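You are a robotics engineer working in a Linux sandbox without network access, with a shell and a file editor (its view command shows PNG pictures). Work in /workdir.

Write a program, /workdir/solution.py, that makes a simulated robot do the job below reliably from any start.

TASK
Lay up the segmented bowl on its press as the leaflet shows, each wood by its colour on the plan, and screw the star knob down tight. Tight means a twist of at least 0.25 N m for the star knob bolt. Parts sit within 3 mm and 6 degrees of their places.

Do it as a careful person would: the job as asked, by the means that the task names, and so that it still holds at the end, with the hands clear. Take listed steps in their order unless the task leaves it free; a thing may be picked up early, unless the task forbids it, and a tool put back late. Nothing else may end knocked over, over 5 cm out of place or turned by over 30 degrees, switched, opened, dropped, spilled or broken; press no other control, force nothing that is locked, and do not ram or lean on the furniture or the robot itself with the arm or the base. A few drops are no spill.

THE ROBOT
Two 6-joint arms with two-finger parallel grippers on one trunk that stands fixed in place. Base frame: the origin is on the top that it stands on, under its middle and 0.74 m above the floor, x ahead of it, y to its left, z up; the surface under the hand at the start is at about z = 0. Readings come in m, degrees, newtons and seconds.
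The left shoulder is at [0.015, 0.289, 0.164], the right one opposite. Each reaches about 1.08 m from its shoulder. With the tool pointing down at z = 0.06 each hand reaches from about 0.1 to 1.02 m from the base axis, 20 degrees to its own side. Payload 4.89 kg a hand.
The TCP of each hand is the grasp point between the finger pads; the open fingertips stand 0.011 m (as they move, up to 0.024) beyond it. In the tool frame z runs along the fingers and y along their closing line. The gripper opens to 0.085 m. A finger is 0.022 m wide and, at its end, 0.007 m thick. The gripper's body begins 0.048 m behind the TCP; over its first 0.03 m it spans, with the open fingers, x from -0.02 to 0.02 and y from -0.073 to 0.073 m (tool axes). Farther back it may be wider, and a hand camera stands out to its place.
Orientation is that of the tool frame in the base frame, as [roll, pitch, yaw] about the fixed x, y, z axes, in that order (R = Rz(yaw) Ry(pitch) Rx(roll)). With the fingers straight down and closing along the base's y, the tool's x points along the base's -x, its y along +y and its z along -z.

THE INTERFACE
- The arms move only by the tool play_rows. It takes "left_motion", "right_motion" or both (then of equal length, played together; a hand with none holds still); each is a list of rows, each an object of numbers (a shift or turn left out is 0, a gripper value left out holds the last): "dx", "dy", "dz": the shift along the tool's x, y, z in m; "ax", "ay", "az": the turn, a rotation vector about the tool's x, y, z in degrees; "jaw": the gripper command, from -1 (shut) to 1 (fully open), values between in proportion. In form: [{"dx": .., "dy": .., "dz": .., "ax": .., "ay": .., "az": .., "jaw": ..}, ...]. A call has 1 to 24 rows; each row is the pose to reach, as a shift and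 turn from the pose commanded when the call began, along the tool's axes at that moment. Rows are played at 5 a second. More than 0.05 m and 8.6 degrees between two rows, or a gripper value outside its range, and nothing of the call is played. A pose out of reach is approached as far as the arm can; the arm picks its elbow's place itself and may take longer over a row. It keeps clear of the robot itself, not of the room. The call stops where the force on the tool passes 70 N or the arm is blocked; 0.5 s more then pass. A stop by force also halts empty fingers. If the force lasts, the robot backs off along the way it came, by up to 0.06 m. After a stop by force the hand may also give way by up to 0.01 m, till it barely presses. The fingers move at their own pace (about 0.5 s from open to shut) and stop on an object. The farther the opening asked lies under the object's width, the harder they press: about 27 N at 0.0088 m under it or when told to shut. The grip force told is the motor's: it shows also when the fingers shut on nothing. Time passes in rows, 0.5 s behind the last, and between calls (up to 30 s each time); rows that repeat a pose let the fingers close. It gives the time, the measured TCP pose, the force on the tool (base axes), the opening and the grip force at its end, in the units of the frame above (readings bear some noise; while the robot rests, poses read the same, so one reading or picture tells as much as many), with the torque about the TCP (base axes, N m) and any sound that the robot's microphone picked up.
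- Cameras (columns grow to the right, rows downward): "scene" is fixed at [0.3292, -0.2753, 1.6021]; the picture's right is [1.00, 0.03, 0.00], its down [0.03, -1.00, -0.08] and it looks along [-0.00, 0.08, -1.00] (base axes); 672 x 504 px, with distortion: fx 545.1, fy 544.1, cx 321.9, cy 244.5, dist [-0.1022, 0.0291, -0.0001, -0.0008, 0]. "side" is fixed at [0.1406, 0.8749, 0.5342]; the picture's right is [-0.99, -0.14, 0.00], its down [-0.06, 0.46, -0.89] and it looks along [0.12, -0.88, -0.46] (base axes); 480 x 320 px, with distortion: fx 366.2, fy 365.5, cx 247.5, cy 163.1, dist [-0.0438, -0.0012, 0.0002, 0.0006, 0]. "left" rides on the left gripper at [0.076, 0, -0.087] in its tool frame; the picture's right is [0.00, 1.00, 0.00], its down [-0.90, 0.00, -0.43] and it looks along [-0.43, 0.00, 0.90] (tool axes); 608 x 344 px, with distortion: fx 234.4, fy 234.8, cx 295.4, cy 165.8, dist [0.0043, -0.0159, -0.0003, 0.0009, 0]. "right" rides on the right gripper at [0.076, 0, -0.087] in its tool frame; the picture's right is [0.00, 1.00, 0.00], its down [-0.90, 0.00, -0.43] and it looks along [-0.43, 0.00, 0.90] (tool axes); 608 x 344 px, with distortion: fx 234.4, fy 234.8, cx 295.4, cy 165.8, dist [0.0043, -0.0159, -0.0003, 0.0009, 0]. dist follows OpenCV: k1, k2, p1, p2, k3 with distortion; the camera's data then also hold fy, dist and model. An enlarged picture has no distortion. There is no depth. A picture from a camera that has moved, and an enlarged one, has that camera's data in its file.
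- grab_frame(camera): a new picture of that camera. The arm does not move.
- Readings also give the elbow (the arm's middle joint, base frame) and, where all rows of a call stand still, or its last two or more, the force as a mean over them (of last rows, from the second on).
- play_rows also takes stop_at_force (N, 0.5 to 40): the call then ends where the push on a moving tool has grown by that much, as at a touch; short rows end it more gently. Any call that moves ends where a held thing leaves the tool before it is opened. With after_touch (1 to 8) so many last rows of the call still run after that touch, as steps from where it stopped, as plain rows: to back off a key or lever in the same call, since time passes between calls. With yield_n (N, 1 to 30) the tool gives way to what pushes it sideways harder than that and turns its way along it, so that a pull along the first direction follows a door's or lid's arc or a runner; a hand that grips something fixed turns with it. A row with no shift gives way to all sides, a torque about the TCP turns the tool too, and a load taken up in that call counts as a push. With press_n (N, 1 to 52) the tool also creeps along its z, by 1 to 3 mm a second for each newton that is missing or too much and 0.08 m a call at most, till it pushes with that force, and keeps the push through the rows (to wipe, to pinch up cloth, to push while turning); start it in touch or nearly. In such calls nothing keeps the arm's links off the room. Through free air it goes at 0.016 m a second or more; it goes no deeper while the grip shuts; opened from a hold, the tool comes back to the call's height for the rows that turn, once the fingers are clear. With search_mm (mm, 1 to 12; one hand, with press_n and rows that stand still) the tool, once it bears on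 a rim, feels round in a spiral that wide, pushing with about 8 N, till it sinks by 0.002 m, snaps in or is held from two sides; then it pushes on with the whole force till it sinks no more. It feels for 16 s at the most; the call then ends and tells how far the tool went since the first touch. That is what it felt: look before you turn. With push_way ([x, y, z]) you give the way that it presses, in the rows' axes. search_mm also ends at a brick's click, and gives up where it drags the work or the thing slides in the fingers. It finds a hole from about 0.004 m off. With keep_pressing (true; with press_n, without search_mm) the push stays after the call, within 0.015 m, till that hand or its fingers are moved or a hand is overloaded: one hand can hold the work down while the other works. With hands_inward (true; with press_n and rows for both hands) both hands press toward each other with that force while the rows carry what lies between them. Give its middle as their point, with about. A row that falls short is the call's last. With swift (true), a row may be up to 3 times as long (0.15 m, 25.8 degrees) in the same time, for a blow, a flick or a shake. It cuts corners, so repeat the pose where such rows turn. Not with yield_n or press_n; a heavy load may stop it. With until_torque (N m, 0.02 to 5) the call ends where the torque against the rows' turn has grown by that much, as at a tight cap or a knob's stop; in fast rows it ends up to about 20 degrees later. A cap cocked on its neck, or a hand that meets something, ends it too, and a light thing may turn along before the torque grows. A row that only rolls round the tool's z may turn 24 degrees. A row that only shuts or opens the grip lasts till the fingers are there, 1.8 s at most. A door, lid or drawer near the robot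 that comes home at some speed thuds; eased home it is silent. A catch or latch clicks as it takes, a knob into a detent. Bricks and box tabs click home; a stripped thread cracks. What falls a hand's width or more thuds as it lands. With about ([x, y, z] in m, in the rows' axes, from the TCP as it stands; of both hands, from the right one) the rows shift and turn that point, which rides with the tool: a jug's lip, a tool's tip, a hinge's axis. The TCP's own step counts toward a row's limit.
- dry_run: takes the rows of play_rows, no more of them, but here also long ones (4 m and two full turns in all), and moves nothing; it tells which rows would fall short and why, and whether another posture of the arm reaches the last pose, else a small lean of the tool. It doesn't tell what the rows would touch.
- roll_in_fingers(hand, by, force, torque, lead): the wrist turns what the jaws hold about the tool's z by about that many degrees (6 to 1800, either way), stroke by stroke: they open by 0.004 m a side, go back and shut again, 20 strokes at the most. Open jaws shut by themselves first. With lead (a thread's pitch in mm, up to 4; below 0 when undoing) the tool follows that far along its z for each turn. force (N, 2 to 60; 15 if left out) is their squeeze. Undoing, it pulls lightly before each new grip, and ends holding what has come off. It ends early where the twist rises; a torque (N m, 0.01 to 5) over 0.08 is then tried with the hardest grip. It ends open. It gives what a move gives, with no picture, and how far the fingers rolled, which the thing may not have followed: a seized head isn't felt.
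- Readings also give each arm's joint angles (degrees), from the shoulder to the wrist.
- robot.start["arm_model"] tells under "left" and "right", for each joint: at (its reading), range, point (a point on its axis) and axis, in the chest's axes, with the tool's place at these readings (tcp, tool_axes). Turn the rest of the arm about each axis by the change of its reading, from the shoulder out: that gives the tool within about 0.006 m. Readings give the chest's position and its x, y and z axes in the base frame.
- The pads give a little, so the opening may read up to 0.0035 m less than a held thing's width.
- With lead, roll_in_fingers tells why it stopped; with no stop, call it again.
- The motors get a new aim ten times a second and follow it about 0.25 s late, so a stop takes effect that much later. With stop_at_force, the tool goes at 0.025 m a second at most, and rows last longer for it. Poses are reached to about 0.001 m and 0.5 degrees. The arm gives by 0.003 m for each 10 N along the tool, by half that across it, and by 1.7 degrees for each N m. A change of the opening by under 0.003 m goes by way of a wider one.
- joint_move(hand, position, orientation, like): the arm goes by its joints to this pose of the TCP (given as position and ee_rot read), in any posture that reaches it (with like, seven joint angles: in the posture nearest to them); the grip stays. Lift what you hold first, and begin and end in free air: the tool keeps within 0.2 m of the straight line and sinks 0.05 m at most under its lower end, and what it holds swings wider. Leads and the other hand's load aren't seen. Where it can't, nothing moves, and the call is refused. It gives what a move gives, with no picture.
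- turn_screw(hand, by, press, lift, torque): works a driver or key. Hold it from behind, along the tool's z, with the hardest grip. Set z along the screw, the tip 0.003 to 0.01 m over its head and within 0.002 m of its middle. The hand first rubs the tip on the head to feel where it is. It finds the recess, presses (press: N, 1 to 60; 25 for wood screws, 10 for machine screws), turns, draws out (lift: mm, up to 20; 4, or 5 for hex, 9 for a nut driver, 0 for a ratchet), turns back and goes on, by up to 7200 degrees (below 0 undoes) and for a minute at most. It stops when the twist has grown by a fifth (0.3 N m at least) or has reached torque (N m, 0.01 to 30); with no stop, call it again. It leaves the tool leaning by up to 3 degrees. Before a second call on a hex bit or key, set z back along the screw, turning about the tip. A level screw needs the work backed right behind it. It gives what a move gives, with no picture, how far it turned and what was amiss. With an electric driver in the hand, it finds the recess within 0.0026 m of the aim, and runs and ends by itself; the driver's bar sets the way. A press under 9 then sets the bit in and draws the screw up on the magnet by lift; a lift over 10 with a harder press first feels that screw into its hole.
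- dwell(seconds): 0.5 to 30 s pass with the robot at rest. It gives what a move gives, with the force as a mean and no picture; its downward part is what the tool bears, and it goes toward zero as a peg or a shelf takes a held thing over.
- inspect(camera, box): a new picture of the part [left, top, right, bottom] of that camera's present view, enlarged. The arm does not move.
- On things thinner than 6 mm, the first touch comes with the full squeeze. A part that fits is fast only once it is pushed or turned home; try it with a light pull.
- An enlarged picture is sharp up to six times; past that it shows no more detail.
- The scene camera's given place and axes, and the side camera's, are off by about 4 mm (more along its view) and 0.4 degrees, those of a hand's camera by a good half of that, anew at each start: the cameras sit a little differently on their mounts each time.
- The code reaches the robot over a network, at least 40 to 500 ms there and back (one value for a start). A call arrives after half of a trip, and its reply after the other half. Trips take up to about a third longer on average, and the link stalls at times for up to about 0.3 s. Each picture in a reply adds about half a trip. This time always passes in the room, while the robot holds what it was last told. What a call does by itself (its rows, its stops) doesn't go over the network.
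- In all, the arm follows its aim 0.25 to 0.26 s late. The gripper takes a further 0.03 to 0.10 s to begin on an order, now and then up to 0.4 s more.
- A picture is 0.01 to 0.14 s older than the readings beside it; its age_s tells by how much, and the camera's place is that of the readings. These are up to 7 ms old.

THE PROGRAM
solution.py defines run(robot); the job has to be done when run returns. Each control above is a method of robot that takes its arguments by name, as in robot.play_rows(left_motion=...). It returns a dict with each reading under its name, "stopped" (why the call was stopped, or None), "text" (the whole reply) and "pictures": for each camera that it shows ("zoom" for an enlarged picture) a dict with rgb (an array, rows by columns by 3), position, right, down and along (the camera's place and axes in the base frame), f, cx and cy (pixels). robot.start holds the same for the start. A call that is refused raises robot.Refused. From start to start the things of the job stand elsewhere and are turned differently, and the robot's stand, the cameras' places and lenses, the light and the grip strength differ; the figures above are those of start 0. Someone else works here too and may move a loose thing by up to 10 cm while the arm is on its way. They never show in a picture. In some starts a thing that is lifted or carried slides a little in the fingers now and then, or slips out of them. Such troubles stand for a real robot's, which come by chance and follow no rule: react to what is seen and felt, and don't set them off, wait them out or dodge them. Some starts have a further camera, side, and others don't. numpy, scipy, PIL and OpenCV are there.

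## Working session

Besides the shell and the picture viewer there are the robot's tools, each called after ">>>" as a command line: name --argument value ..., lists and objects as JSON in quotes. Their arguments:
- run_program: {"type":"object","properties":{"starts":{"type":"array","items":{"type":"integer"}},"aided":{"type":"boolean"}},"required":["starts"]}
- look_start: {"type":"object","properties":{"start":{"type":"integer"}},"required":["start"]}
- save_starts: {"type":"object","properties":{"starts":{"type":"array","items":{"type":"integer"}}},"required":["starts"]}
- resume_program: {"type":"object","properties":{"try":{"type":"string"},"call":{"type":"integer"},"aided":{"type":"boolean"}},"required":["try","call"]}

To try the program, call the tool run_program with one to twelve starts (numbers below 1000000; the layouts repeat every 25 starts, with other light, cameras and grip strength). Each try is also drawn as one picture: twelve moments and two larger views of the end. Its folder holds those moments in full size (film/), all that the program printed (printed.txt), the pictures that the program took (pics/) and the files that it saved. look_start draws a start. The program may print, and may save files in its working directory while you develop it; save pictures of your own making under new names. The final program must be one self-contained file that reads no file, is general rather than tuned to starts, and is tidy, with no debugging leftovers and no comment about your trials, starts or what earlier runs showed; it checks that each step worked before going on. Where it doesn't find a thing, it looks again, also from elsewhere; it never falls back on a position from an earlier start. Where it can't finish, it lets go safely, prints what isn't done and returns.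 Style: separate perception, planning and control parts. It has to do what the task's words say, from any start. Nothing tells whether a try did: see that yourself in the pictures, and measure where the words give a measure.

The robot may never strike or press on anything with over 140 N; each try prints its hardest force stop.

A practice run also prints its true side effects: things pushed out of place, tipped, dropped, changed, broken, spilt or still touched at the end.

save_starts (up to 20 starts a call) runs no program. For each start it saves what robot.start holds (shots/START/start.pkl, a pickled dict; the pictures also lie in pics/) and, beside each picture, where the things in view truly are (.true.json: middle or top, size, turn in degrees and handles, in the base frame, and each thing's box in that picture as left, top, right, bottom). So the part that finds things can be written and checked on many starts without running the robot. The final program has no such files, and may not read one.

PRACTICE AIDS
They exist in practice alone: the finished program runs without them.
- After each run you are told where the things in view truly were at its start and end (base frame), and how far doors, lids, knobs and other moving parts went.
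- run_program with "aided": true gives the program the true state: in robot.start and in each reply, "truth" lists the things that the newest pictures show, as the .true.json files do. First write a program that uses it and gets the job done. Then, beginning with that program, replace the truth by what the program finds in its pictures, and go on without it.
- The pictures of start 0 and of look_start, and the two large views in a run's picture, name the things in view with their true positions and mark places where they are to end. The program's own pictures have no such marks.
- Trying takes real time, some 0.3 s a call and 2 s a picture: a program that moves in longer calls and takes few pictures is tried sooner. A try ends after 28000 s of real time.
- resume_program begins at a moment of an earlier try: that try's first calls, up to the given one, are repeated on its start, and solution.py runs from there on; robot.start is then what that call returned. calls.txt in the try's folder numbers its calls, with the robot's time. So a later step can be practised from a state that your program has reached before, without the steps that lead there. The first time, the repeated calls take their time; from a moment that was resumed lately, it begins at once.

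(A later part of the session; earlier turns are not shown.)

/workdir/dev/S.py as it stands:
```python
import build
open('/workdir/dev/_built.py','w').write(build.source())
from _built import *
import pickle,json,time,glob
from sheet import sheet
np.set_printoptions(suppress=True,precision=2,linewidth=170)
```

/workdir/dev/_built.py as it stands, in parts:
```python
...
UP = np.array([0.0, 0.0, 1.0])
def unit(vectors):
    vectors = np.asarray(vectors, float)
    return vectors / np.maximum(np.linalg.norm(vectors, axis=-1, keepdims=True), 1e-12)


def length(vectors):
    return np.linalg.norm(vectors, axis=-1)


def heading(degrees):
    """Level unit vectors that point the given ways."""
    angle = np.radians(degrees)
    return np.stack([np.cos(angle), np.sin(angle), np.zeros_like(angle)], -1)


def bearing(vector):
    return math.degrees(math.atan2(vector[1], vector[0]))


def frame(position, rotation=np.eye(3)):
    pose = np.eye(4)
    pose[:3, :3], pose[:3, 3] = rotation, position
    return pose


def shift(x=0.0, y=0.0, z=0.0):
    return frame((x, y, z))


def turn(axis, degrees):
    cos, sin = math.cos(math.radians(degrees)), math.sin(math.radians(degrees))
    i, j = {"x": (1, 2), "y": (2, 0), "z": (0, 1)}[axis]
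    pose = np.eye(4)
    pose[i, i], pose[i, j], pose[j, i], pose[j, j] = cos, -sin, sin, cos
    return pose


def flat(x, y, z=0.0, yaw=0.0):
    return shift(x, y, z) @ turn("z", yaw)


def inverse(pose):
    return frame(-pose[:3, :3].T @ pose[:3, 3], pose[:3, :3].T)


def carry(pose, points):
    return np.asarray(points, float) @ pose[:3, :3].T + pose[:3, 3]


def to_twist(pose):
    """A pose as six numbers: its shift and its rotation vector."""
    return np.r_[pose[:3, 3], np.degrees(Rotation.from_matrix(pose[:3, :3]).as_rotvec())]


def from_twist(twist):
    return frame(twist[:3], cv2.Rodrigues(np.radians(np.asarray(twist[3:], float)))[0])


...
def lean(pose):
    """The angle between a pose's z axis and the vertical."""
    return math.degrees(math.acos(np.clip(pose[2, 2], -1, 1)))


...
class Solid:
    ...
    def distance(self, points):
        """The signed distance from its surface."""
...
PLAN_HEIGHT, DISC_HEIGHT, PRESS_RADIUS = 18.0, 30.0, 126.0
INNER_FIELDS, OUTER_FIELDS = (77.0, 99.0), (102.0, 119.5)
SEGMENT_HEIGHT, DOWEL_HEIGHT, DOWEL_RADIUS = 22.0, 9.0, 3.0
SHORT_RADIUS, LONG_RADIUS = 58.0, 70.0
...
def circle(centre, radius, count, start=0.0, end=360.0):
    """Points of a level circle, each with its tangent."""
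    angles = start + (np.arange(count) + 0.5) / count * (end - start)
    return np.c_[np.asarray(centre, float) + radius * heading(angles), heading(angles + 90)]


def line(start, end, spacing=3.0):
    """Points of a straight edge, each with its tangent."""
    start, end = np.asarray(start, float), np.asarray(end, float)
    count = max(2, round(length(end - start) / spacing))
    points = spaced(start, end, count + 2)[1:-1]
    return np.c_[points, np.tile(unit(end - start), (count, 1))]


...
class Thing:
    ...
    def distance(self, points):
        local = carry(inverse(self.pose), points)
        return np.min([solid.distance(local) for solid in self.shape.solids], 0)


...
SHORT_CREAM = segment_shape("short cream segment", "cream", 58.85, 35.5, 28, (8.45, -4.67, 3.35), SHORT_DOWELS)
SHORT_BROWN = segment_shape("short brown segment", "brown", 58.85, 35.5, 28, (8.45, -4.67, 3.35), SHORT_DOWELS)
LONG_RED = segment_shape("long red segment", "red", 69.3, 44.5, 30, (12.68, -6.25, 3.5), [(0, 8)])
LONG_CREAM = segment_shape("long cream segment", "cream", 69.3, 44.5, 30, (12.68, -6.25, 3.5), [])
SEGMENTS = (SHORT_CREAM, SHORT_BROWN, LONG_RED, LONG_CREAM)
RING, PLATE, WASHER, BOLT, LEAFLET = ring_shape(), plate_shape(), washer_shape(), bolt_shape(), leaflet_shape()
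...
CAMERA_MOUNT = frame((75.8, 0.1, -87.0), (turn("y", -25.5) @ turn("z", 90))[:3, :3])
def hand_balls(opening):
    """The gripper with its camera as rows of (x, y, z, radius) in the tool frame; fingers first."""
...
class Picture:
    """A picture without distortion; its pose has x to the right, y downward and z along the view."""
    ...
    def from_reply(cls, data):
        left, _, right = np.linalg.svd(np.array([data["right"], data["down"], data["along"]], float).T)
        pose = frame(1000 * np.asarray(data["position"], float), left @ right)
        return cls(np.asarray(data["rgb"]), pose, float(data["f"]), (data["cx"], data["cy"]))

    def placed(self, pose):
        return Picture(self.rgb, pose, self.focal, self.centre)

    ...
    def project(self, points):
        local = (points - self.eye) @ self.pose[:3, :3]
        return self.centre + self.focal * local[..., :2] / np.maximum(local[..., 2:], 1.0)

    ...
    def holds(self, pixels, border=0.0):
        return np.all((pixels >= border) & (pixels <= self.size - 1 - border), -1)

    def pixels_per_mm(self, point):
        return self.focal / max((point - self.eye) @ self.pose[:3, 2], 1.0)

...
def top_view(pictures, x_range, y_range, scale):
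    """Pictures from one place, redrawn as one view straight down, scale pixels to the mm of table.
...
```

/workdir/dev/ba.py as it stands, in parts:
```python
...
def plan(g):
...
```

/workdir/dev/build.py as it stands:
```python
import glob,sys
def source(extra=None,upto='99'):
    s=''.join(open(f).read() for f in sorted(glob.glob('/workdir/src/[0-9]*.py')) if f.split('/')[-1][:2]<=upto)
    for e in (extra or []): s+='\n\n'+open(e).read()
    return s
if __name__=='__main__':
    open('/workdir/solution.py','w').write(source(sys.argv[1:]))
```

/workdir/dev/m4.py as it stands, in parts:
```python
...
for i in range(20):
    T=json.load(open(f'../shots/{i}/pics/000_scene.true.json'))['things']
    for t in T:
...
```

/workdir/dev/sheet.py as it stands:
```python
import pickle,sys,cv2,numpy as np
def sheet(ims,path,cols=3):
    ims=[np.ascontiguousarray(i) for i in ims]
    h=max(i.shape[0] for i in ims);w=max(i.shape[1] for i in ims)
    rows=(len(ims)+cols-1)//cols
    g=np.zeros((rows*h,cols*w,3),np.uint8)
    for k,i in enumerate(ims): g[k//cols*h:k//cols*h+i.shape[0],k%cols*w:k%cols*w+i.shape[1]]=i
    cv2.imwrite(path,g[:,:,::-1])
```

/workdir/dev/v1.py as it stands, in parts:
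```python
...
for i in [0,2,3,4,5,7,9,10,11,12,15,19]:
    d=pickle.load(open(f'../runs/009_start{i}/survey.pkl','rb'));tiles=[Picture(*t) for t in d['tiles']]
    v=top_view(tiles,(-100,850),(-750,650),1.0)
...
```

View /workdir/dev/a.png

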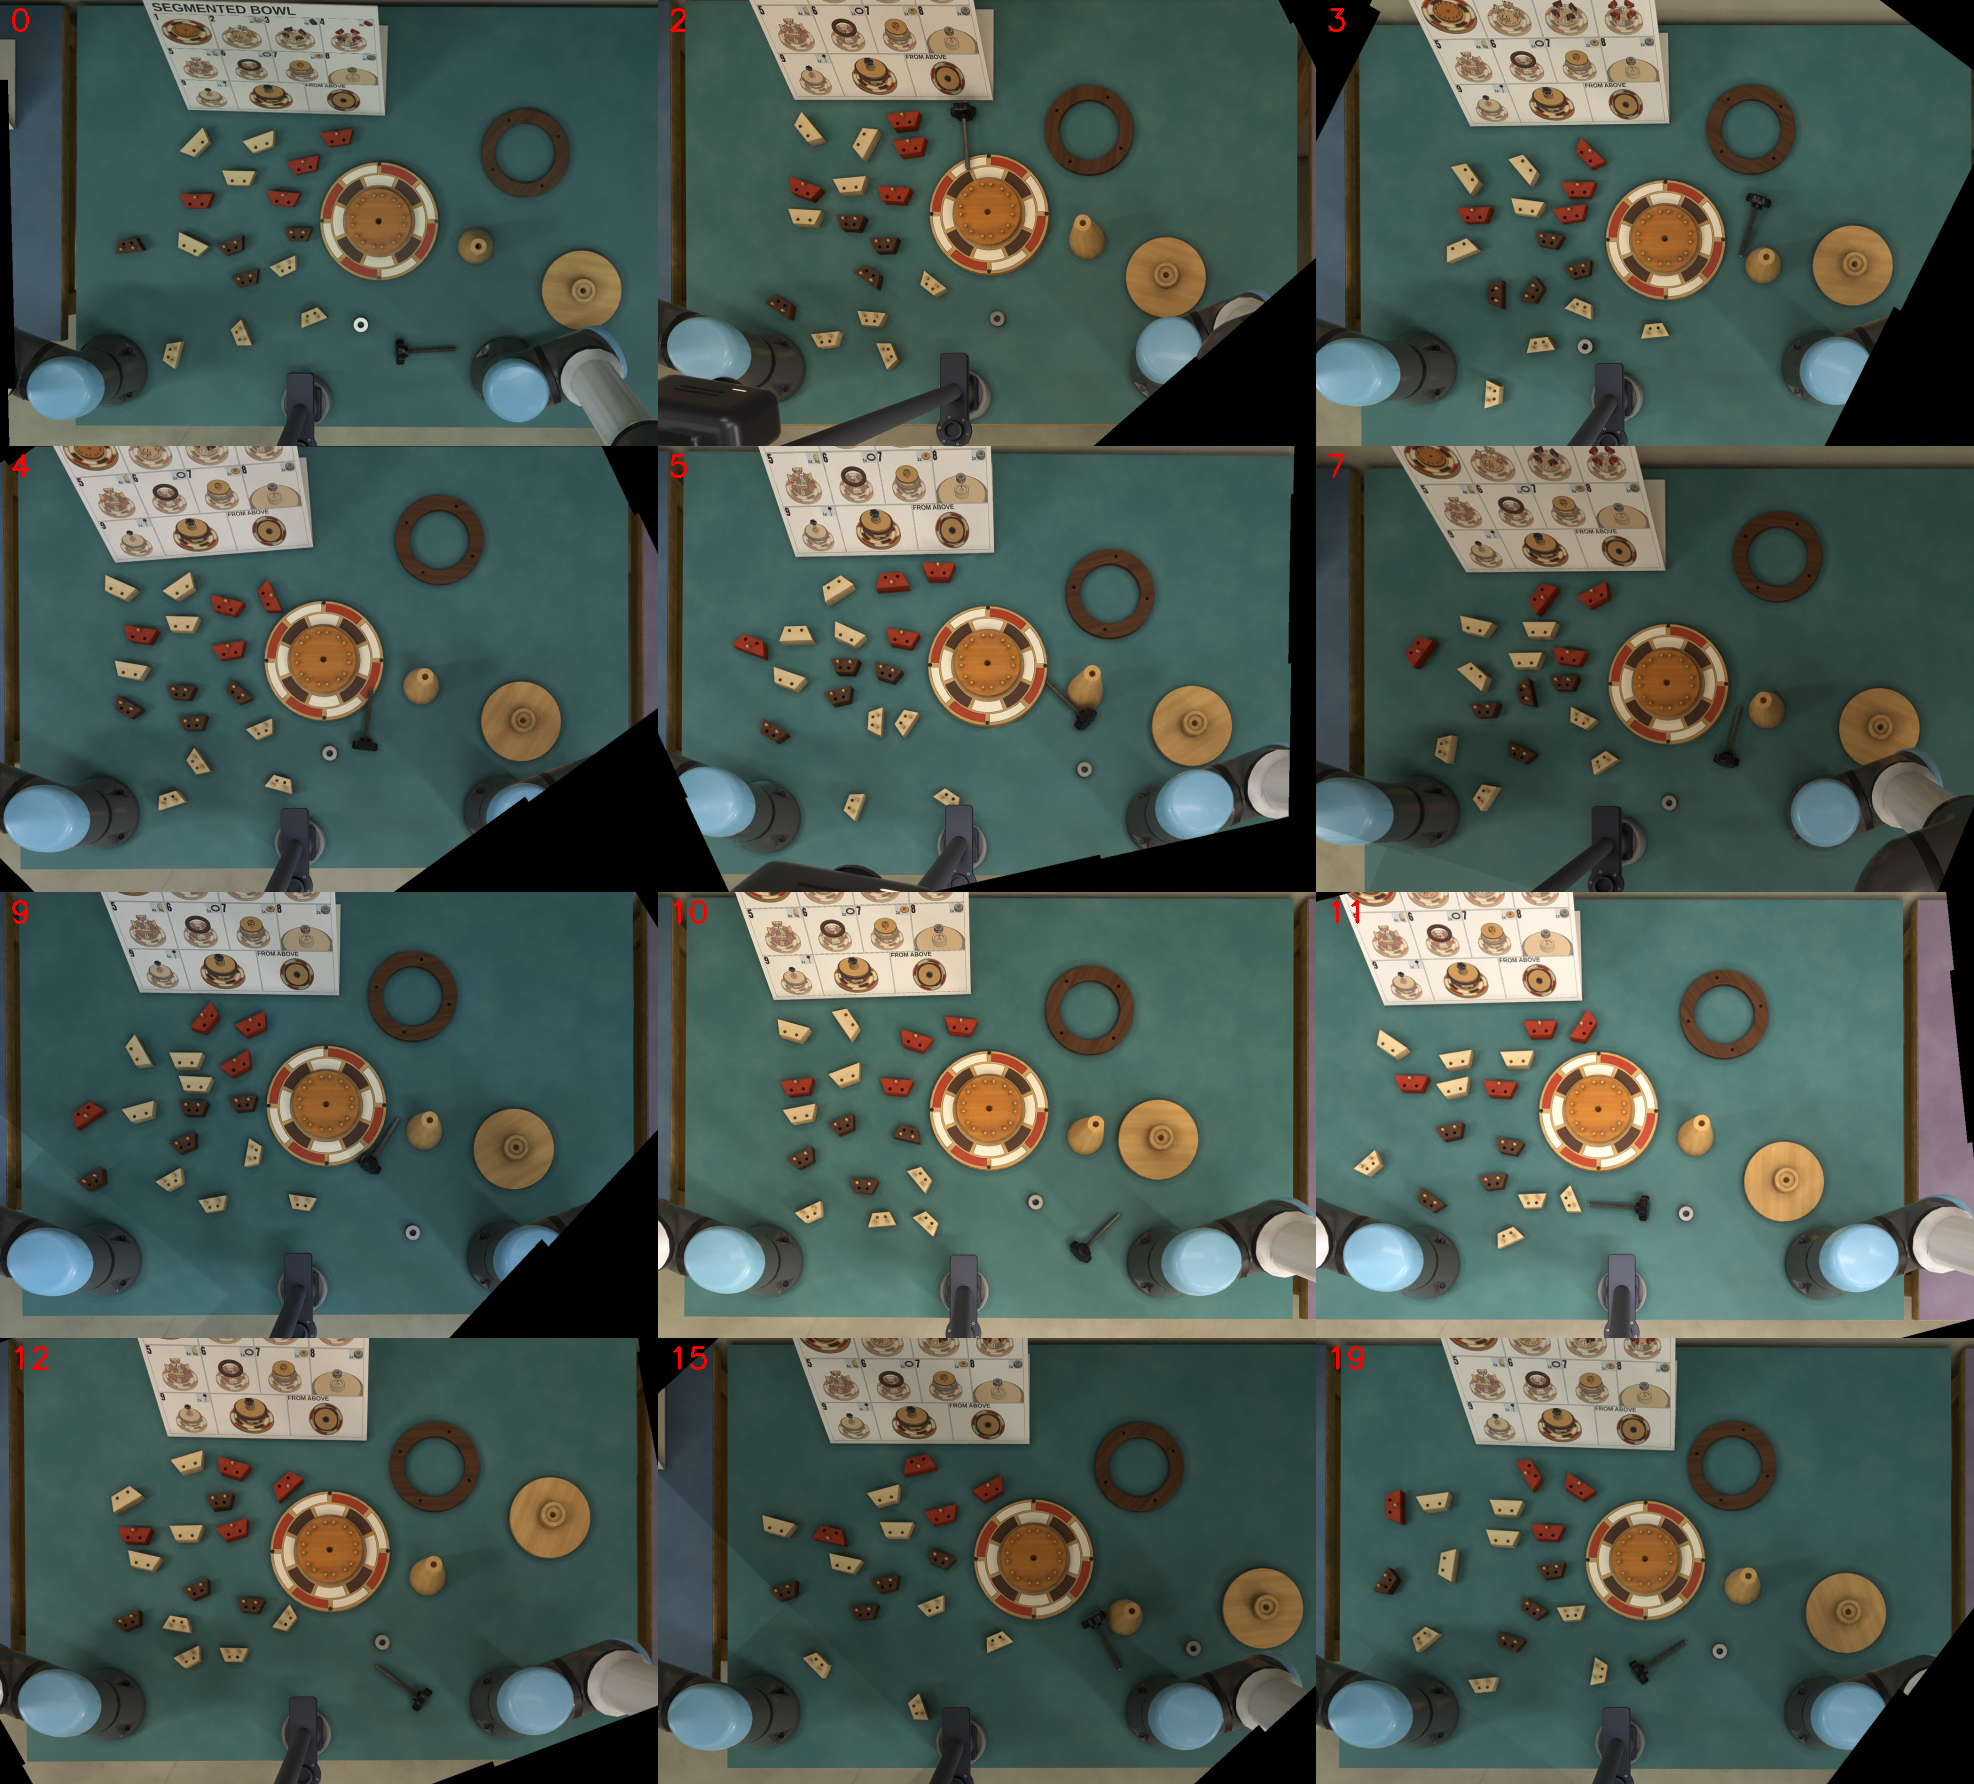

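View /workdir/dev/b.png

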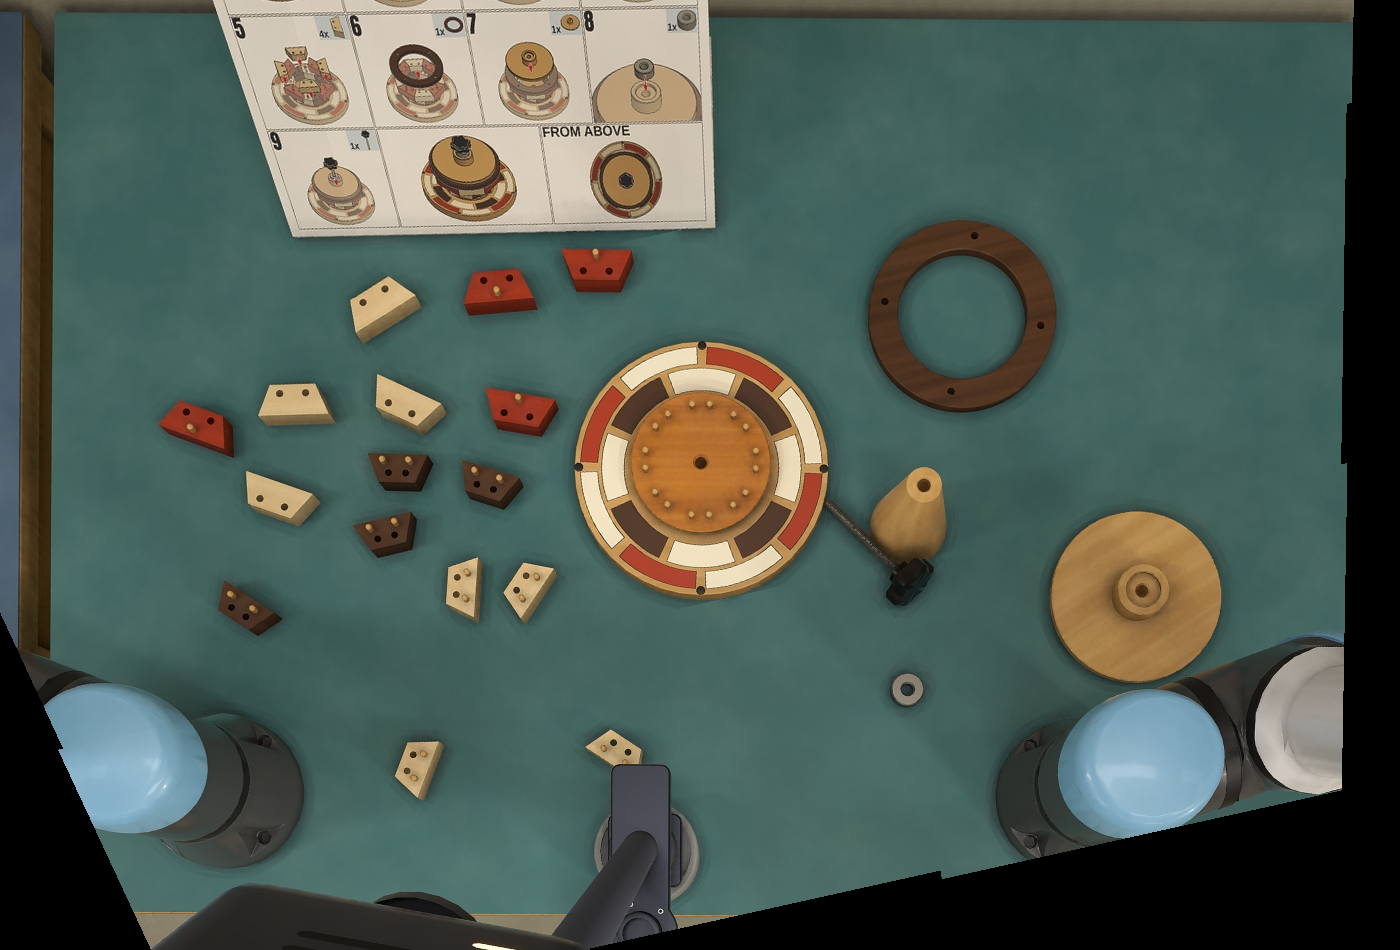

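```bash
cd /workdir/dev; cat > v2.py <<'EOF'
from S import *
from collections import defaultdict
st=defaultdict(list);ims=[]
def truth(i):
    return json.load(open(f'../shots/{i}/pics/000_scene.true.json'))['things']
SH={s.name:s for s in SEGMENTS}
for i in [0,2,3,4,5,7,9,10,11,12,15,19]:
    d=pickle.load(open(f'../runs/009_start{i}/survey.pkl','rb'));tiles=[Picture(*t) for t in d['tiles']]
    v=top_view(tiles,(-100,850),(-750,650),1.0)
    L=np.log(cv2.GaussianBlur(v.rgb.astype(np.float32),(0,0),1)+4);F=np.dstack([L[...,0]-L[...,1],L[...,2]-L[...,1],L[...,1]])
    teal=(F[...,0]<-.2)&(abs(F[...,1])<.25);tb=np.median(F[teal],0);F=F-tb
    out=[f'{i} table {tb}']
    for t in truth(i):
        if t['name'] not in SH: continue
        m=np.zeros(v.rgb.shape[:2],np.uint8);T=flat(t['centre'][0]*1000,t['centre'][1]*1000,0,t['yaw'])
        cv2.fillConvexPoly(m,cv2.convexHull(v.project(carry(T,SH[t['name']].solids[0].corners)).astype(np.int32)),1)
        m=cv2.erode(m,np.ones((11,11)))
        st[SH[t['name']].colour].append(F[m>0])
    for c in('cream','brown','red'): out.append(f"{c} {np.median(np.vstack(st[c][-4:]),0)}")
    print(*out)
    if i in(0,5,7,9,11,15):
        ims.append(np.ascontiguousarray(cv2.resize(np.clip(np.dstack([F[...,0]*150+40,128-F[...,1]*0,128+F[...,1]*150]),0,255).astype(np.uint8),None,fx=.47,fy=.47,interpolation=cv2.INTER_AREA).swapaxes(0,1)[::-1]))
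        ims[-1]=np.ascontiguousarray(cv2.applyColorMap(cv2.resize(np.clip(F[...,0]*200+50,0,255).astype(np.uint8),None,fx=.47,fy=.47,interpolation=cv2.INTER_AREA).swapaxes(0,1)[::-1].copy(),cv2.COLORMAP_TURBO)[...,::-1])
for c in st: print(c,np.percentile(np.vstack(st[c]),[1,10,50,90,99],axis=0).T)
sheet(ims,'a.png',3)
EOF
python v2.py
```

```text
0 table [-0.43 -0.03  4.48] cream [ 0.5  -0.27  0.61] brown [ 0.66 -0.21 -0.47] red [ 1.26 -0.28 -0.51]
2 table [-0.34 -0.11  4.52] cream [ 0.52 -0.27  0.55] brown [ 0.69 -0.25 -0.56] red [ 1.34 -0.35 -0.62]
3 table [-0.37 -0.07  4.56] cream [ 0.52 -0.28  0.56] brown [ 0.72 -0.27 -0.74] red [ 1.32 -0.33 -0.61]
4 table [-0.4  -0.    4.54] cream [ 0.53 -0.27  0.37] brown [ 0.71 -0.23 -0.58] red [ 1.32 -0.32 -0.61]
5 table [-0.37 -0.06  4.63] cream [ 0.52 -0.26  0.57] brown [ 0.72 -0.27 -0.58] red [ 1.35 -0.37 -0.58]
7 table [-0.34 -0.1   4.32] cream [ 0.52 -0.28  0.5 ] brown [ 0.72 -0.26 -0.6 ] red [ 1.34 -0.39 -0.62]
9 table [-0.45  0.02  4.44] cream [ 0.54 -0.29  0.43] brown [ 0.73 -0.26 -0.74] red [ 1.36 -0.35 -0.67]
10 table [-0.34 -0.1   4.71] cream [ 0.52 -0.26  0.53] brown [ 0.72 -0.26 -0.59] red [ 1.33 -0.36 -0.62]
11 table [-0.34 -0.05  4.85] cream [ 0.49 -0.25  0.53] brown [ 0.71 -0.25 -0.58] red [ 1.31 -0.35 -0.61]
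12 table [-0.35 -0.07  4.46] cream [ 0.53 -0.28  0.53] brown [ 0.73 -0.26 -0.64] red [ 1.34 -0.35 -0.6 ]
15 table [-0.38 -0.08  4.28] cream [ 0.53 -0.29  0.62] brown [ 0.74 -0.29 -0.61] red [ 1.37 -0.4  -0.61]
19 table [-0.4  -0.05  4.49] cream [ 0.51 -0.27  0.6 ] brown [ 0.7  -0.26 -0.56] red [ 1.33 -0.36 -0.55]
cream [[ 0.03  0.47  0.52  0.55  0.62]
 [-0.48 -0.33 -0.28 -0.23 -0.  ]
 [-0.42 -0.1   0.5   0.62  0.66]]
brown [[ 0.01  0.5   0.71  0.77  0.95]
 [-0.47 -0.38 -0.26 -0.16  0.02]
 [-2.   -1.11 -0.6  -0.34  0.28]]
red [[ 0.03  0.93  1.33  1.41  1.83]
 [-0.58 -0.44 -0.35 -0.23  0.01]
 [-2.01 -1.12 -0.6  -0.48  0.04]]
```

View /workdir/dev/a.png

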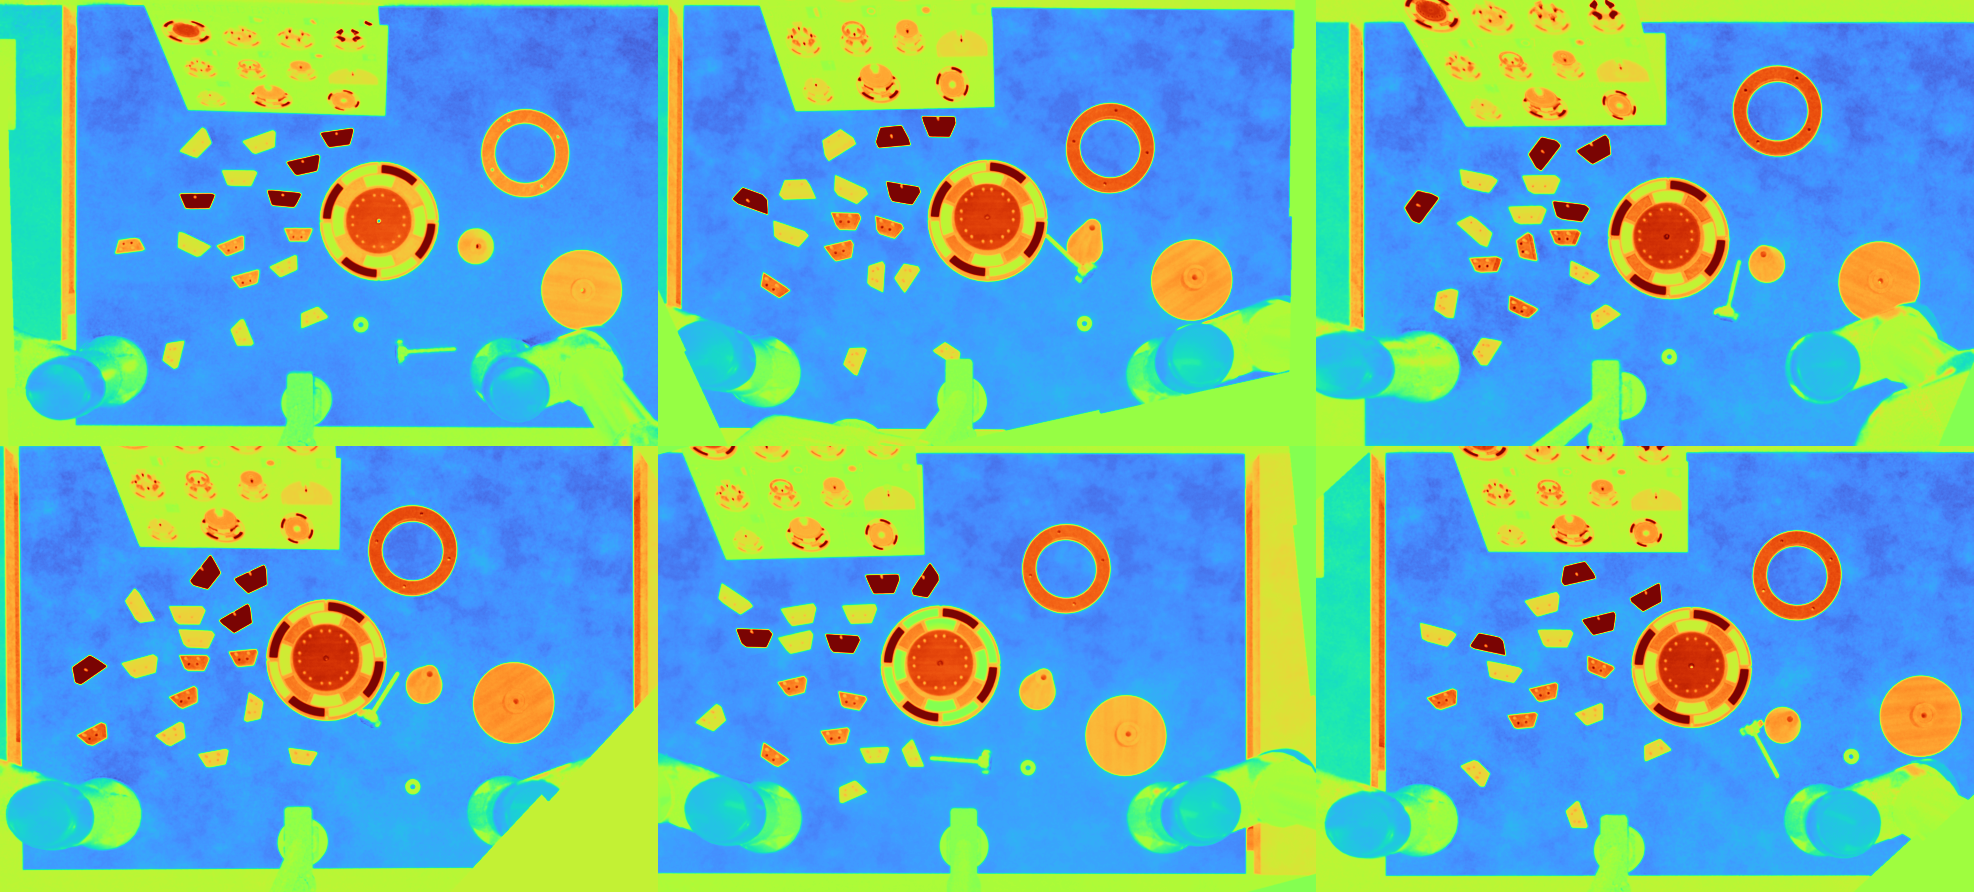

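```bash
cd /workdir/src; cat > 21_edges.py <<'EOF'


def outline(thing, eye):
    """A thing's edges as seen from a place: points with tangents, in its own frame."""
    eye, edges = carry(inverse(thing.pose), eye), [thing.shape.edges]
    for x, y, bottom, top, radius in thing.shape.rods:
        towards = eye[:2] - (x, y)
        if length(towards) > 1.5 * radius:
            for side in (-1, 1):
                way = bearing(towards) + side * math.degrees(math.acos(radius / length(towards)))
                foot = (x, y, 0) + radius * heading(way)
                edges.append(line(foot + bottom * UP, foot + top * UP, 2.0))
    return np.vstack(edges)


def in_sight(points, eye, things, balls):
    """Which points neither things nor the robot's balls hide from the eye."""
    rays = unit(eye - points)
    steps = points[:, None] + rays[:, None] * np.array([1, 2, 3.5, 6, 9, 13, 18, 24, 31, 40, 52, 68, 90])[:, None]
    seen = np.ones(len(points), bool)
    for thing in things:
        near = length(steps - thing.centre) < thing.shape.reach
        if near.any():
            seen[np.nonzero(near)[0][thing.distance(steps[near]) < -0.12]] = False
    offsets = balls[None, :, :3] - points[:, None]
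    along = np.sum(offsets * rays[:, None], -1)
    blocked = (along > 0) & (np.sum(offsets**2, -1) - along**2 < balls[:, 3] ** 2)
    return seen & ~np.any(blocked & (length(balls[:, :3] - eye) > balls[:, 3] + 12), 1)


def find_edges(picture, pose, edges, reach, contrast=None):
    """Looks across each model edge, up to reach pixels to either side, for the edge in the picture.

    contrast gives, for each point, the change of colour expected towards the left of its tangent.
    Returns the pixels found, the directions looked along, and where there was an edge.
    """
    pixels = picture.project(carry(pose, edges[:, :3]))
    ahead = picture.project(carry(pose, edges[:, :3] + 0.2 * edges[:, 3:])) - pixels
    along = unit(ahead)
    across = np.c_[along[:, 1], -along[:, 0]]
    offsets = np.arange(-math.ceil(reach) - 1.5, math.ceil(reach) + 1.6, 0.5)
    profile = 0
    for aside in (-1.5, 0, 1.5):
        where = pixels[:, None] + offsets[:, None] * across[:, None] + aside * along[:, None]
        profile += cv2.remap(picture.smooth, where.astype(np.float32), None, cv2.INTER_CUBIC,
                             borderMode=cv2.BORDER_REPLICATE) / 3
    change, offsets = (profile[:, 4:] - profile[:, :-4]) / 2, offsets[2:-2]
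    if contrast is None:
        strength = length(change - 0.6 * change.mean(-1, keepdims=True))
    else:
        strength = np.sum(change * contrast[:, None], -1)
    rows = np.arange(len(edges))
    peaks = (strength[:, 1:-1] >= strength[:, :-2]) & (strength[:, 1:-1] >= strength[:, 2:])
    best = 1 + np.argmax(peaks * strength[:, 1:-1] * np.exp(-(offsets[1:-1] / reach) ** 2), 1)
    before, peak, after = (strength[rows, best + k] for k in (-1, 0, 1))
    found = offsets[best] + 0.25 * (before - after) / np.minimum(before - 2 * peak + after, -1e-6)
    good = peaks[rows, best - 1] & (peak > 0.6 + 0.012 * profile.mean((1, 2)))
    return pixels + np.where(good, found, 0)[:, None] * across, across, good


def solve(misfit, start, spread):
    """The values, near zero as spread says, that make a misfit in pixels small; outliers count little."""
    free = np.flatnonzero(spread)

    def expand(scaled):
        values = np.zeros(len(spread))
        values[free] = scaled * spread[free]
        return values

    def robust(scaled):
        errors = misfit(expand(scaled))
        return np.r_[errors * np.sqrt(np.log1p(errors**2) / np.maximum(errors**2, 1e-12)), 2 * scaled]

    return expand(least_squares(robust, start[free] / spread[free], method="lm", xtol=1e-4, ftol=1e-5).x)


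def refine(thing, views, spread, reaches, others=(), axes=None):
    """Fits a thing's edges to views, each a picture with the robot's balls at that moment.

    spread says how far the pose may be off along and about axes (the thing's own if none are
    given); reaches are the search widths of the rounds, in mm. Returns the thing at its fitted
    pose, and the share of its edges in sight that the pictures bear out.
    """
    axes = thing.pose @ shift(*thing.shape.centre) if axes is None else axes
    held, values, spread = inverse(axes) @ thing.pose, np.zeros(6), np.array(spread, float)

    def pose_for(twist):
        return axes @ from_twist(twist) @ held

    def errors(twist):
        pose = pose_for(twist)
        return np.concatenate([np.sum((picture.project(carry(pose, points)) - pixels) * across, 1)
                               for picture, points, pixels, across, _ in matches])

    for reach in reaches:
        trial, matches, count = Thing(thing.shape, pose_for(values)), [], 0
        for picture, balls in views:
            edges, scale = outline(trial, picture.eye), picture.pixels_per_mm(trial.centre)
            points = carry(trial.pose, edges[:, :3])
            edges = edges[picture.holds(picture.project(points), 4) & in_sight(points, picture.eye, [trial, *others], balls)]
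            if len(edges):
                pixels, across, good = find_edges(picture, trial.pose, edges, max(1.5, reach * scale))
                matches.append((picture, edges[good, :3], pixels[good], across[good], max(0.8, 0.45 * scale)))
                count += len(edges)
        if sum(len(match[1]) for match in matches) < 12:
            return thing, 0.0
        values = solve(errors, values, spread)
    limits = np.concatenate([np.full(len(match[1]), match[4]) for match in matches])
    support = np.sum(np.abs(errors(values)) < limits) / max(count, 0.2 * len(thing.shape.edges))
    return Thing(thing.shape, pose_for(values), thing.seated), support


@dataclass
class Plan:
    """The plan on the press. Its frame has a cream inner field at 0 degrees; red_at is -22.5 or 22.5."""
    pose: np.ndarray
    red_at: float

    def seats(self, shape):
        """The four places for a kind of segment, in the plan's frame."""
        first = {SHORT_CREAM: 0.0, SHORT_BROWN: 45.0, LONG_RED: self.red_at, LONG_CREAM: -self.red_at}[shape]
        radius, height = SHORT_RADIUS, DISC_HEIGHT
        if shape in (LONG_RED, LONG_CREAM):
            radius, height = LONG_RADIUS, DISC_HEIGHT + SEGMENT_HEIGHT
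        return [turn("z", first + 90 * k - 90) @ shift(0, radius, height) for k in range(4)]

    def edges(self):
        """The borders of the fields, each run with the field on its left, and the contrast there."""
        edges, contrast = [], []
        for (inner, outer), middles in ((INNER_FIELDS, (0, 45)), (OUTER_FIELDS, (-self.red_at, self.red_at))):
            for (cream, middle), k in itertools.product(zip((True, False), middles), range(4)):
                grown = -0.7 if cream else 0.0
                low, high = middle + 90 * k - 20.16, middle + 90 * k + 20.16
                centre = PLAN_HEIGHT * UP
                sides = [centre + np.outer(ends, heading(way)) + grown * heading(way + aside)
                         for ends, way, aside in (((inner, outer), low, -90), ((outer, inner), high, 90))]
                border = np.vstack([circle(centre, outer + grown, 12, low + 1, high - 1),
                                    circle(centre, inner - grown, 12, low + 1, high - 1) * (1, 1, 1, -1, -1, -1),
                                    *(line(*side) for side in sides)])
                edges.append(border)
                contrast += [(0, 0, 1) if cream else (0, -1, 0)] * len(border)
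        edges = np.vstack(edges)
        outside_disc = length(edges[:, :2]) > 80
        return edges[outside_disc], np.array(contrast, float)[outside_disc]


def fit_plan(plan, views, things, camera_spread, reaches):
    """Fits the plan to views, and with it the error of the camera's mounting.

    Returns the plan, that error, and the share of the fields' borders that the pictures bear out.
    """
    edges, contrast = plan.edges()
    spread = np.r_[20, 20, 1.5 * any(camera_spread), 0, 0, 10, camera_spread]
    values = np.zeros(12)

    def errors(trial):
        pose, error = plan.pose @ from_twist(trial[:6]), from_twist(trial[6:])
        return np.concatenate([np.sum((picture.placed(picture.pose @ error).project(carry(pose, points)) - pixels)
                                      * across, 1) for picture, points, pixels, across in matches])

    for reach in reaches:
        pose, matches, count = plan.pose @ from_twist(values[:6]), [], 0
        for picture, balls in views:
            moved = picture.placed(picture.pose @ from_twist(values[6:]))
            points = carry(pose, edges[:, :3])
            seen = moved.holds(moved.project(points), 6) & in_sight(points, moved.eye, things, balls)
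            if seen.any():
                width = max(2.0, reach * moved.pixels_per_mm(pose[:3, 3]))
                pixels, across, good = find_edges(moved, pose, edges[seen], width, contrast[seen])
                matches.append((picture, edges[seen][good, :3], pixels[good], across[good]))
                count += seen.sum()
        if sum(len(match[1]) for match in matches) < 60:
            return plan, np.eye(4), 0.0
        values = solve(errors, values, spread)
    support = np.sum(np.abs(errors(values)) < 1) / count
    return Plan(plan.pose @ from_twist(values[:6]), plan.red_at), from_twist(values[6:]), support
EOF
cd ../dev; cat > V.py <<'EOF'
from S import *
def draw(pic,things,balls=np.zeros((0,4)),k=1.5,others=()):
    im=cv2.resize(pic.rgb,None,fx=k,fy=k,interpolation=cv2.INTER_CUBIC)
    for t in things:
        e=outline(t,pic.eye) if len(t.shape.edges) else np.c_[t.shape.corners,t.shape.corners]
        P=carry(t.pose,e[:,:3]);s=in_sight(P,pic.eye,[t,*others],balls)
        for u in pic.project(P[s]):
            if abs(u).max()<4000: cv2.circle(im,tuple(np.round(((u+.5)*k-.5)*8).astype(int)),7,(255,0,255),-1,cv2.LINE_AA,3)
    return im
def toolballs(T,g):
    b=hand_balls(g);return np.c_[carry(T,b[:,:3]),b[:,3]]
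def old(run):
    D=pickle.load(open(f'../runs/{run}_start1/data.pkl','rb'))
    for d in D:
        d['P']=Picture.from_reply(d['pic']);h=d['hand']
        d['T']=frame(np.array(d['last'][h+'_position'])*1000,Rotation.from_euler('xyz',d['last'][h+'_ee_rot'],degrees=True).as_matrix())
        d['balls']=toolballs(d['T'],d['last'][h+'_finger_gap']*1000)
    return D
EOF
cat > e1.py <<'EOF'
from V import *
D=old('005');C={}
for h in('left','right'):
    A=[d for d in D if d['hand']==h and d['tag']=='press']
    for sel in (range(10),(0,1,2,3),(0,1,2,3,8,9),(0,2,5,7)):
        t=time.time()
        pl,err,sup=fit_plan(Plan(flat(382,-46,0,1),-22.5),[(A[i]['P'],A[i]['balls']) for i in sel],[],(4,4,4,.5,.5,.5),(7,4,2,1))
        print(h,to_twist(pl.pose),to_twist(err),round(sup,2),round(time.time()-t,2))
        if len(sel)==10: C[h]=(pl,err)
    print([ (d['T'][:3,3].round().tolist(),round(lean(d['T'])),round(bearing(d['T'][:3,0]))) for d in A])
    print(np.mean([d['T'][:3,3]-(d['P'].pose@inverse(CAMERA_MOUNT))[:3,3] for d in D if d['hand']==h],0),np.std([d['T'][:3,3]-(d['P'].pose@inverse(CAMERA_MOUNT))[:3,3] for d in D if d['hand']==h],0))
    print(np.mean([to_twist(inverse(d['T'])@d['P'].pose@inverse(CAMERA_MOUNT)) for d in D if d['hand']==h],0))
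pickle.dump({h:(c[0].pose,c[1]) for h,c in C.items()},open('cal2.pkl','wb'))
def V(tag,D=D): return [(d['P'].placed(d['P'].pose@C[d['hand']][1]),d['balls']) for d in D if d['tag']==tag]
ims=[]
for tag,sh,T in (('sc',SHORT_CREAM,flat(311,141,0,64)),('sb',SHORT_BROWN,flat(367,145,0,-89)),('lr',LONG_RED,flat(426,151,0,-116)),('lc',LONG_CREAM,flat(444,245,0,-88)),('ring',RING,flat(567.5,-280.5,0,30.7)),('plate',PLATE,flat(308.3,-456.7))):
    vs=V(tag);t=time.time()
    th,s=refine(Thing(sh,T),vs,(5,5,2,2,2,0 if sh.round else 8),(3,1.5,.8,.5));print(tag,to_twist(th.pose),round(s,2),round(time.time()-t,2))
    for v in vs:
        a,s=refine(Thing(sh,T),[v],(5,5,0,0,0,0 if sh.round else 8),(3,1.5,.8,.5));b,s2=refine(Thing(sh,T),[v],(5,5,5,5,5,0 if sh.round else 8),(3,1.5,.8,.5))
        print('    ',to_twist(inverse(th.pose)@a.pose),round(s,2),to_twist(inverse(th.pose)@b.pose),round(s2,2))
    ims.append(draw(vs[0][0],[th],vs[0][1]))
sheet(ims,'a.png',2)
EOF
python e1.py
```

```text
left [380.2  -48.67   0.34   0.     0.     0.19] [ 0.05  1.19  0.75  0.13  0.1  -0.05] 1.0 0.46
left [380.81 -48.67   0.44   0.     0.     0.2 ] [ 0.2   1.45  0.87  0.06  0.07 -0.08] 1.0 0.18
left [380.31 -48.59   0.35   0.     0.     0.19] [ 0.32  1.11  0.73  0.09  0.06 -0.08] 1.0 0.28
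left [380.12 -48.68   0.23   0.     0.     0.21] [-0.25  1.31  0.81  0.17  0.15 -0.05] 1.0 0.2
[([418.0, -50.0, 191.0], 180, 180), ([419.0, -50.0, 130.0], 180, 180), ([359.0, -52.0, 173.0], 155, -180), ([476.0, -48.0, 139.0], 155, 180), ([400.0, -85.0, 192.0], 180, 120), ([360.0, -85.0, 188.0], 180, 60), ([340.0, -50.0, 170.0], 180, 0), ([359.0, -85.0, 190.0], 180, 60), ([419.0, -51.0, 190.0], 180, 180), ([379.0, -9.0, 190.0], 180, -90)]
[-0.36 -1.16 -0.34] [0.19 0.18 0.17]
[ 0.03  0.28 -0.33 -0.01  0.03 -0.01]
right [379.85 -49.36  -0.19   0.     0.     0.1 ] [ 0.63 -0.31  2.37  0.13  0.14 -0.22] 1.0 0.46
right [380.16 -49.56  -0.1    0.     0.     0.08] [ 0.16 -0.24  2.35  0.07  0.2  -0.18] 1.0 0.22
right [379.77 -49.49  -0.19   0.     0.     0.1 ] [ 0.43 -0.64  2.26  0.06  0.15 -0.21] 1.0 0.32
right [379.8  -49.4   -0.05   0.     0.     0.06] [ 0.59 -0.24  2.2   0.13  0.15 -0.19] 1.0 0.2
[([419.0, -50.0, 188.0], 180, -180), ([422.0, -51.0, 129.0], 180, -180), ([357.0, -49.0, 173.0], 155, 180), ([476.0, -52.0, 141.0], 155, 180), ([400.0, -15.0, 190.0], 180, -120), ([360.0, -15.0, 191.0], 180, -60), ([341.0, -49.0, 171.0], 180, 0), ([359.0, -14.0, 189.0], 180, -60), ([420.0, -50.0, 190.0], 180, -180), ([380.0, -90.0, 191.0], 180, 90)]
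[-0.16 -0.48  0.2 ] [0.18 0.15 0.17]
[-0.21  0.14  0.23 -0.05  0.02 -0.01]
sc [311.57 142.77   0.51  -0.04  -0.12  64.28] 0.97 0.15
     [ 0.1  -0.07 -0.51  0.09  0.07 -0.1 ] 1.0 [ 0.04  0.12  0.38  0.16 -0.03 -0.18] 0.99
     [ 0.11  0.3  -0.51  0.09  0.07 -0.03] 0.94 [-0.19  0.85  0.45  1.86  0.41  0.04] 0.99
     [ 0.12 -0.13 -0.51  0.09  0.07 -0.06] 0.99 [-0.2   0.4   0.3   0.02  0.19 -0.28] 0.99
     [-0.01 -0.17 -0.51  0.09  0.07 -0.24] 0.99 [-0.71 -0.1  -0.13  0.12  2.27 -0.16] 0.93
     [-0.36  0.05 -0.51  0.09  0.07 -0.13] 0.99 [-1.49  2.86 -0.89  7.18  2.82 -0.32] 0.99
     [-0.25 -0.39 -0.51  0.09  0.07 -0.25] 0.99 [-0.94 -0.31 -0.1   0.11  2.25 -0.23] 0.95
sb [367.24 146.27   0.66  -0.19   0.09 -88.59] 0.99 0.18
     [-0.24  0.16 -0.66  0.18  0.06 -0.02] 1.0 [-0.27 -0.03  0.17  0.12  0.17  0.01] 1.0
     [ 0.12 -0.05 -0.66  0.18  0.06  0.01] 0.99 [ 0.23 -0.08  0.04  0.09  0.12  0.  ] 0.99
     [-0.1   0.57 -0.65  0.18  0.06 -0.02] 0.97 [-0.1   0.11  0.    0.2   0.01 -0.03] 0.98
     [ 0.04  0.01 -0.66  0.18  0.06 -0.01] 1.0 [-0.13 -0.03  0.01  0.05  0.24 -0.01] 1.0
     [ 0.28 -0.13 -0.66  0.18  0.06  0.02] 1.0 [ 0.24 -0.06  0.13 -0.18  0.12 -0.01] 1.0
     [ 0.21  0.29 -0.66  0.18  0.06 -0.03] 1.0 [ 0.05  0.26 -0.03  0.07  0.2  -0.02] 1.0
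lr [ 426.21  152.29    0.24    0.15   -0.08 -115.64] 0.96 0.17
     [-0.   -0.05 -0.24 -0.13 -0.07 -0.08] 0.96 [ 0.02 -0.02 -0.09  0.06 -0.08 -0.08] 0.96
     [ 0.09 -0.14 -0.24 -0.13 -0.07 -0.11] 0.92 [-0.24 -0.69 -0.17 -1.71  1.19 -0.2 ] 0.95
     [-0.1   0.2  -0.24 -0.13 -0.07 -0.1 ] 0.99 [-0.31  0.59 -0.63  0.22  0.15 -0.16] 0.99
     [-0.09  0.14 -0.24 -0.13 -0.07  0.1 ] 0.94 [-0.29  0.23  0.47  0.45  0.17  0.11] 1.0
     [ 0.27 -0.07 -0.24 -0.13 -0.07 -0.1 ] 1.0 [ 0.23 -0.02  0.02 -0.1  -0.03 -0.1 ] 1.0
     [ 0.   -0.03 -0.24 -0.13 -0.07  0.08] 0.94 [-0.18  0.08  0.36  0.49  0.21  0.11] 1.0
lc [444.31 246.39   0.21   0.02  -0.1  -87.92] 0.99 0.17
     [-0.22  0.18 -0.21 -0.08  0.05 -0.  ] 1.0 [-0.26  0.17  0.19  0.19  0.18  0.03] 1.0
     [-0.04 -0.22 -0.21 -0.08  0.05 -0.03] 1.0 [-0.01 -0.28  0.17 -0.27  0.22 -0.01] 1.0
     [-0.13 -0.13 -0.21 -0.08  0.05  0.02] 0.97 [-0.12 -0.21 -0.05  0.02 -0.    0.01] 0.97
     [-0.01  0.09 -0.21 -0.08  0.05  0.01] 1.0 [-0.07  0.04  0.1  -0.26  0.07  0.  ] 1.0
     [ 0.19 -0.2  -0.21 -0.08  0.05  0.02] 1.0 [ 0.16 -0.06  0.11  0.13  0.15 -0.  ] 1.0
     [ 0.21  0.25 -0.21 -0.08  0.05  0.  ] 1.0 [ 0.17  0.19 -0.02 -0.29  0.09 -0.02] 1.0
ring [ 567.25 -280.55    0.01    0.08   -0.09   30.63] 0.75 0.1
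     [ 0.19 -0.34 -0.01 -0.05  0.1   0.05] 0.74 [-0.21 -0.6   0.07  0.7  -0.88  0.52] 0.79
     [ 0.09  0.14 -0.01 -0.05  0.1  -0.05] 0.81 [-0.17  0.03  0.19  0.11 -0.64 -0.19] 0.84
     [ 0.04 -0.31 -0.01 -0.05  0.1  -0.04] 0.69 [ 0.09  0.02 -0.65 -0.03 -0.17 -0.19] 0.68
     [ 0.06  0.11 -0.01 -0.05  0.1  -0.  ] 0.76 [ 0.04  0.01 -0.12  0.14 -0.05  0.07] 0.76
     [-0.11  0.13 -0.01 -0.05  0.1   0.05] 0.83 [-0.34  0.11 -0.05 -0.04 -0.62  0.2 ] 0.83
plate [ 308.1  -456.49   -1.5    -0.08    0.55    0.  ] 0.59 0.13
     [-0.9  -0.28  1.49  0.08 -0.55  0.  ] 0.5 [ 0.3  -0.11 -0.68 -0.01  0.49  0.  ] 0.68
     [ 0.14 -0.64  1.5   0.08 -0.55  0.  ] 0.45 [ 0.14  0.32 -0.83 -0.08  0.22 -0.  ] 0.66
     [-0.4   0.13  1.49  0.08 -0.55  0.  ] 0.46 [-0.28  1.31 -0.49  0.31 -0.7   0.  ] 0.7
     [-0.63 -0.4   1.49  0.08 -0.55  0.  ] 0.47 [ 0.45 -0.29 -0.72 -0.01  0.37  0.  ] 0.69
     [-0.26  0.45  1.5   0.08 -0.55  0.  ] 0.43 [ 0.12 -0.34 -0.56  0.34  0.05  0.  ] 0.65
```

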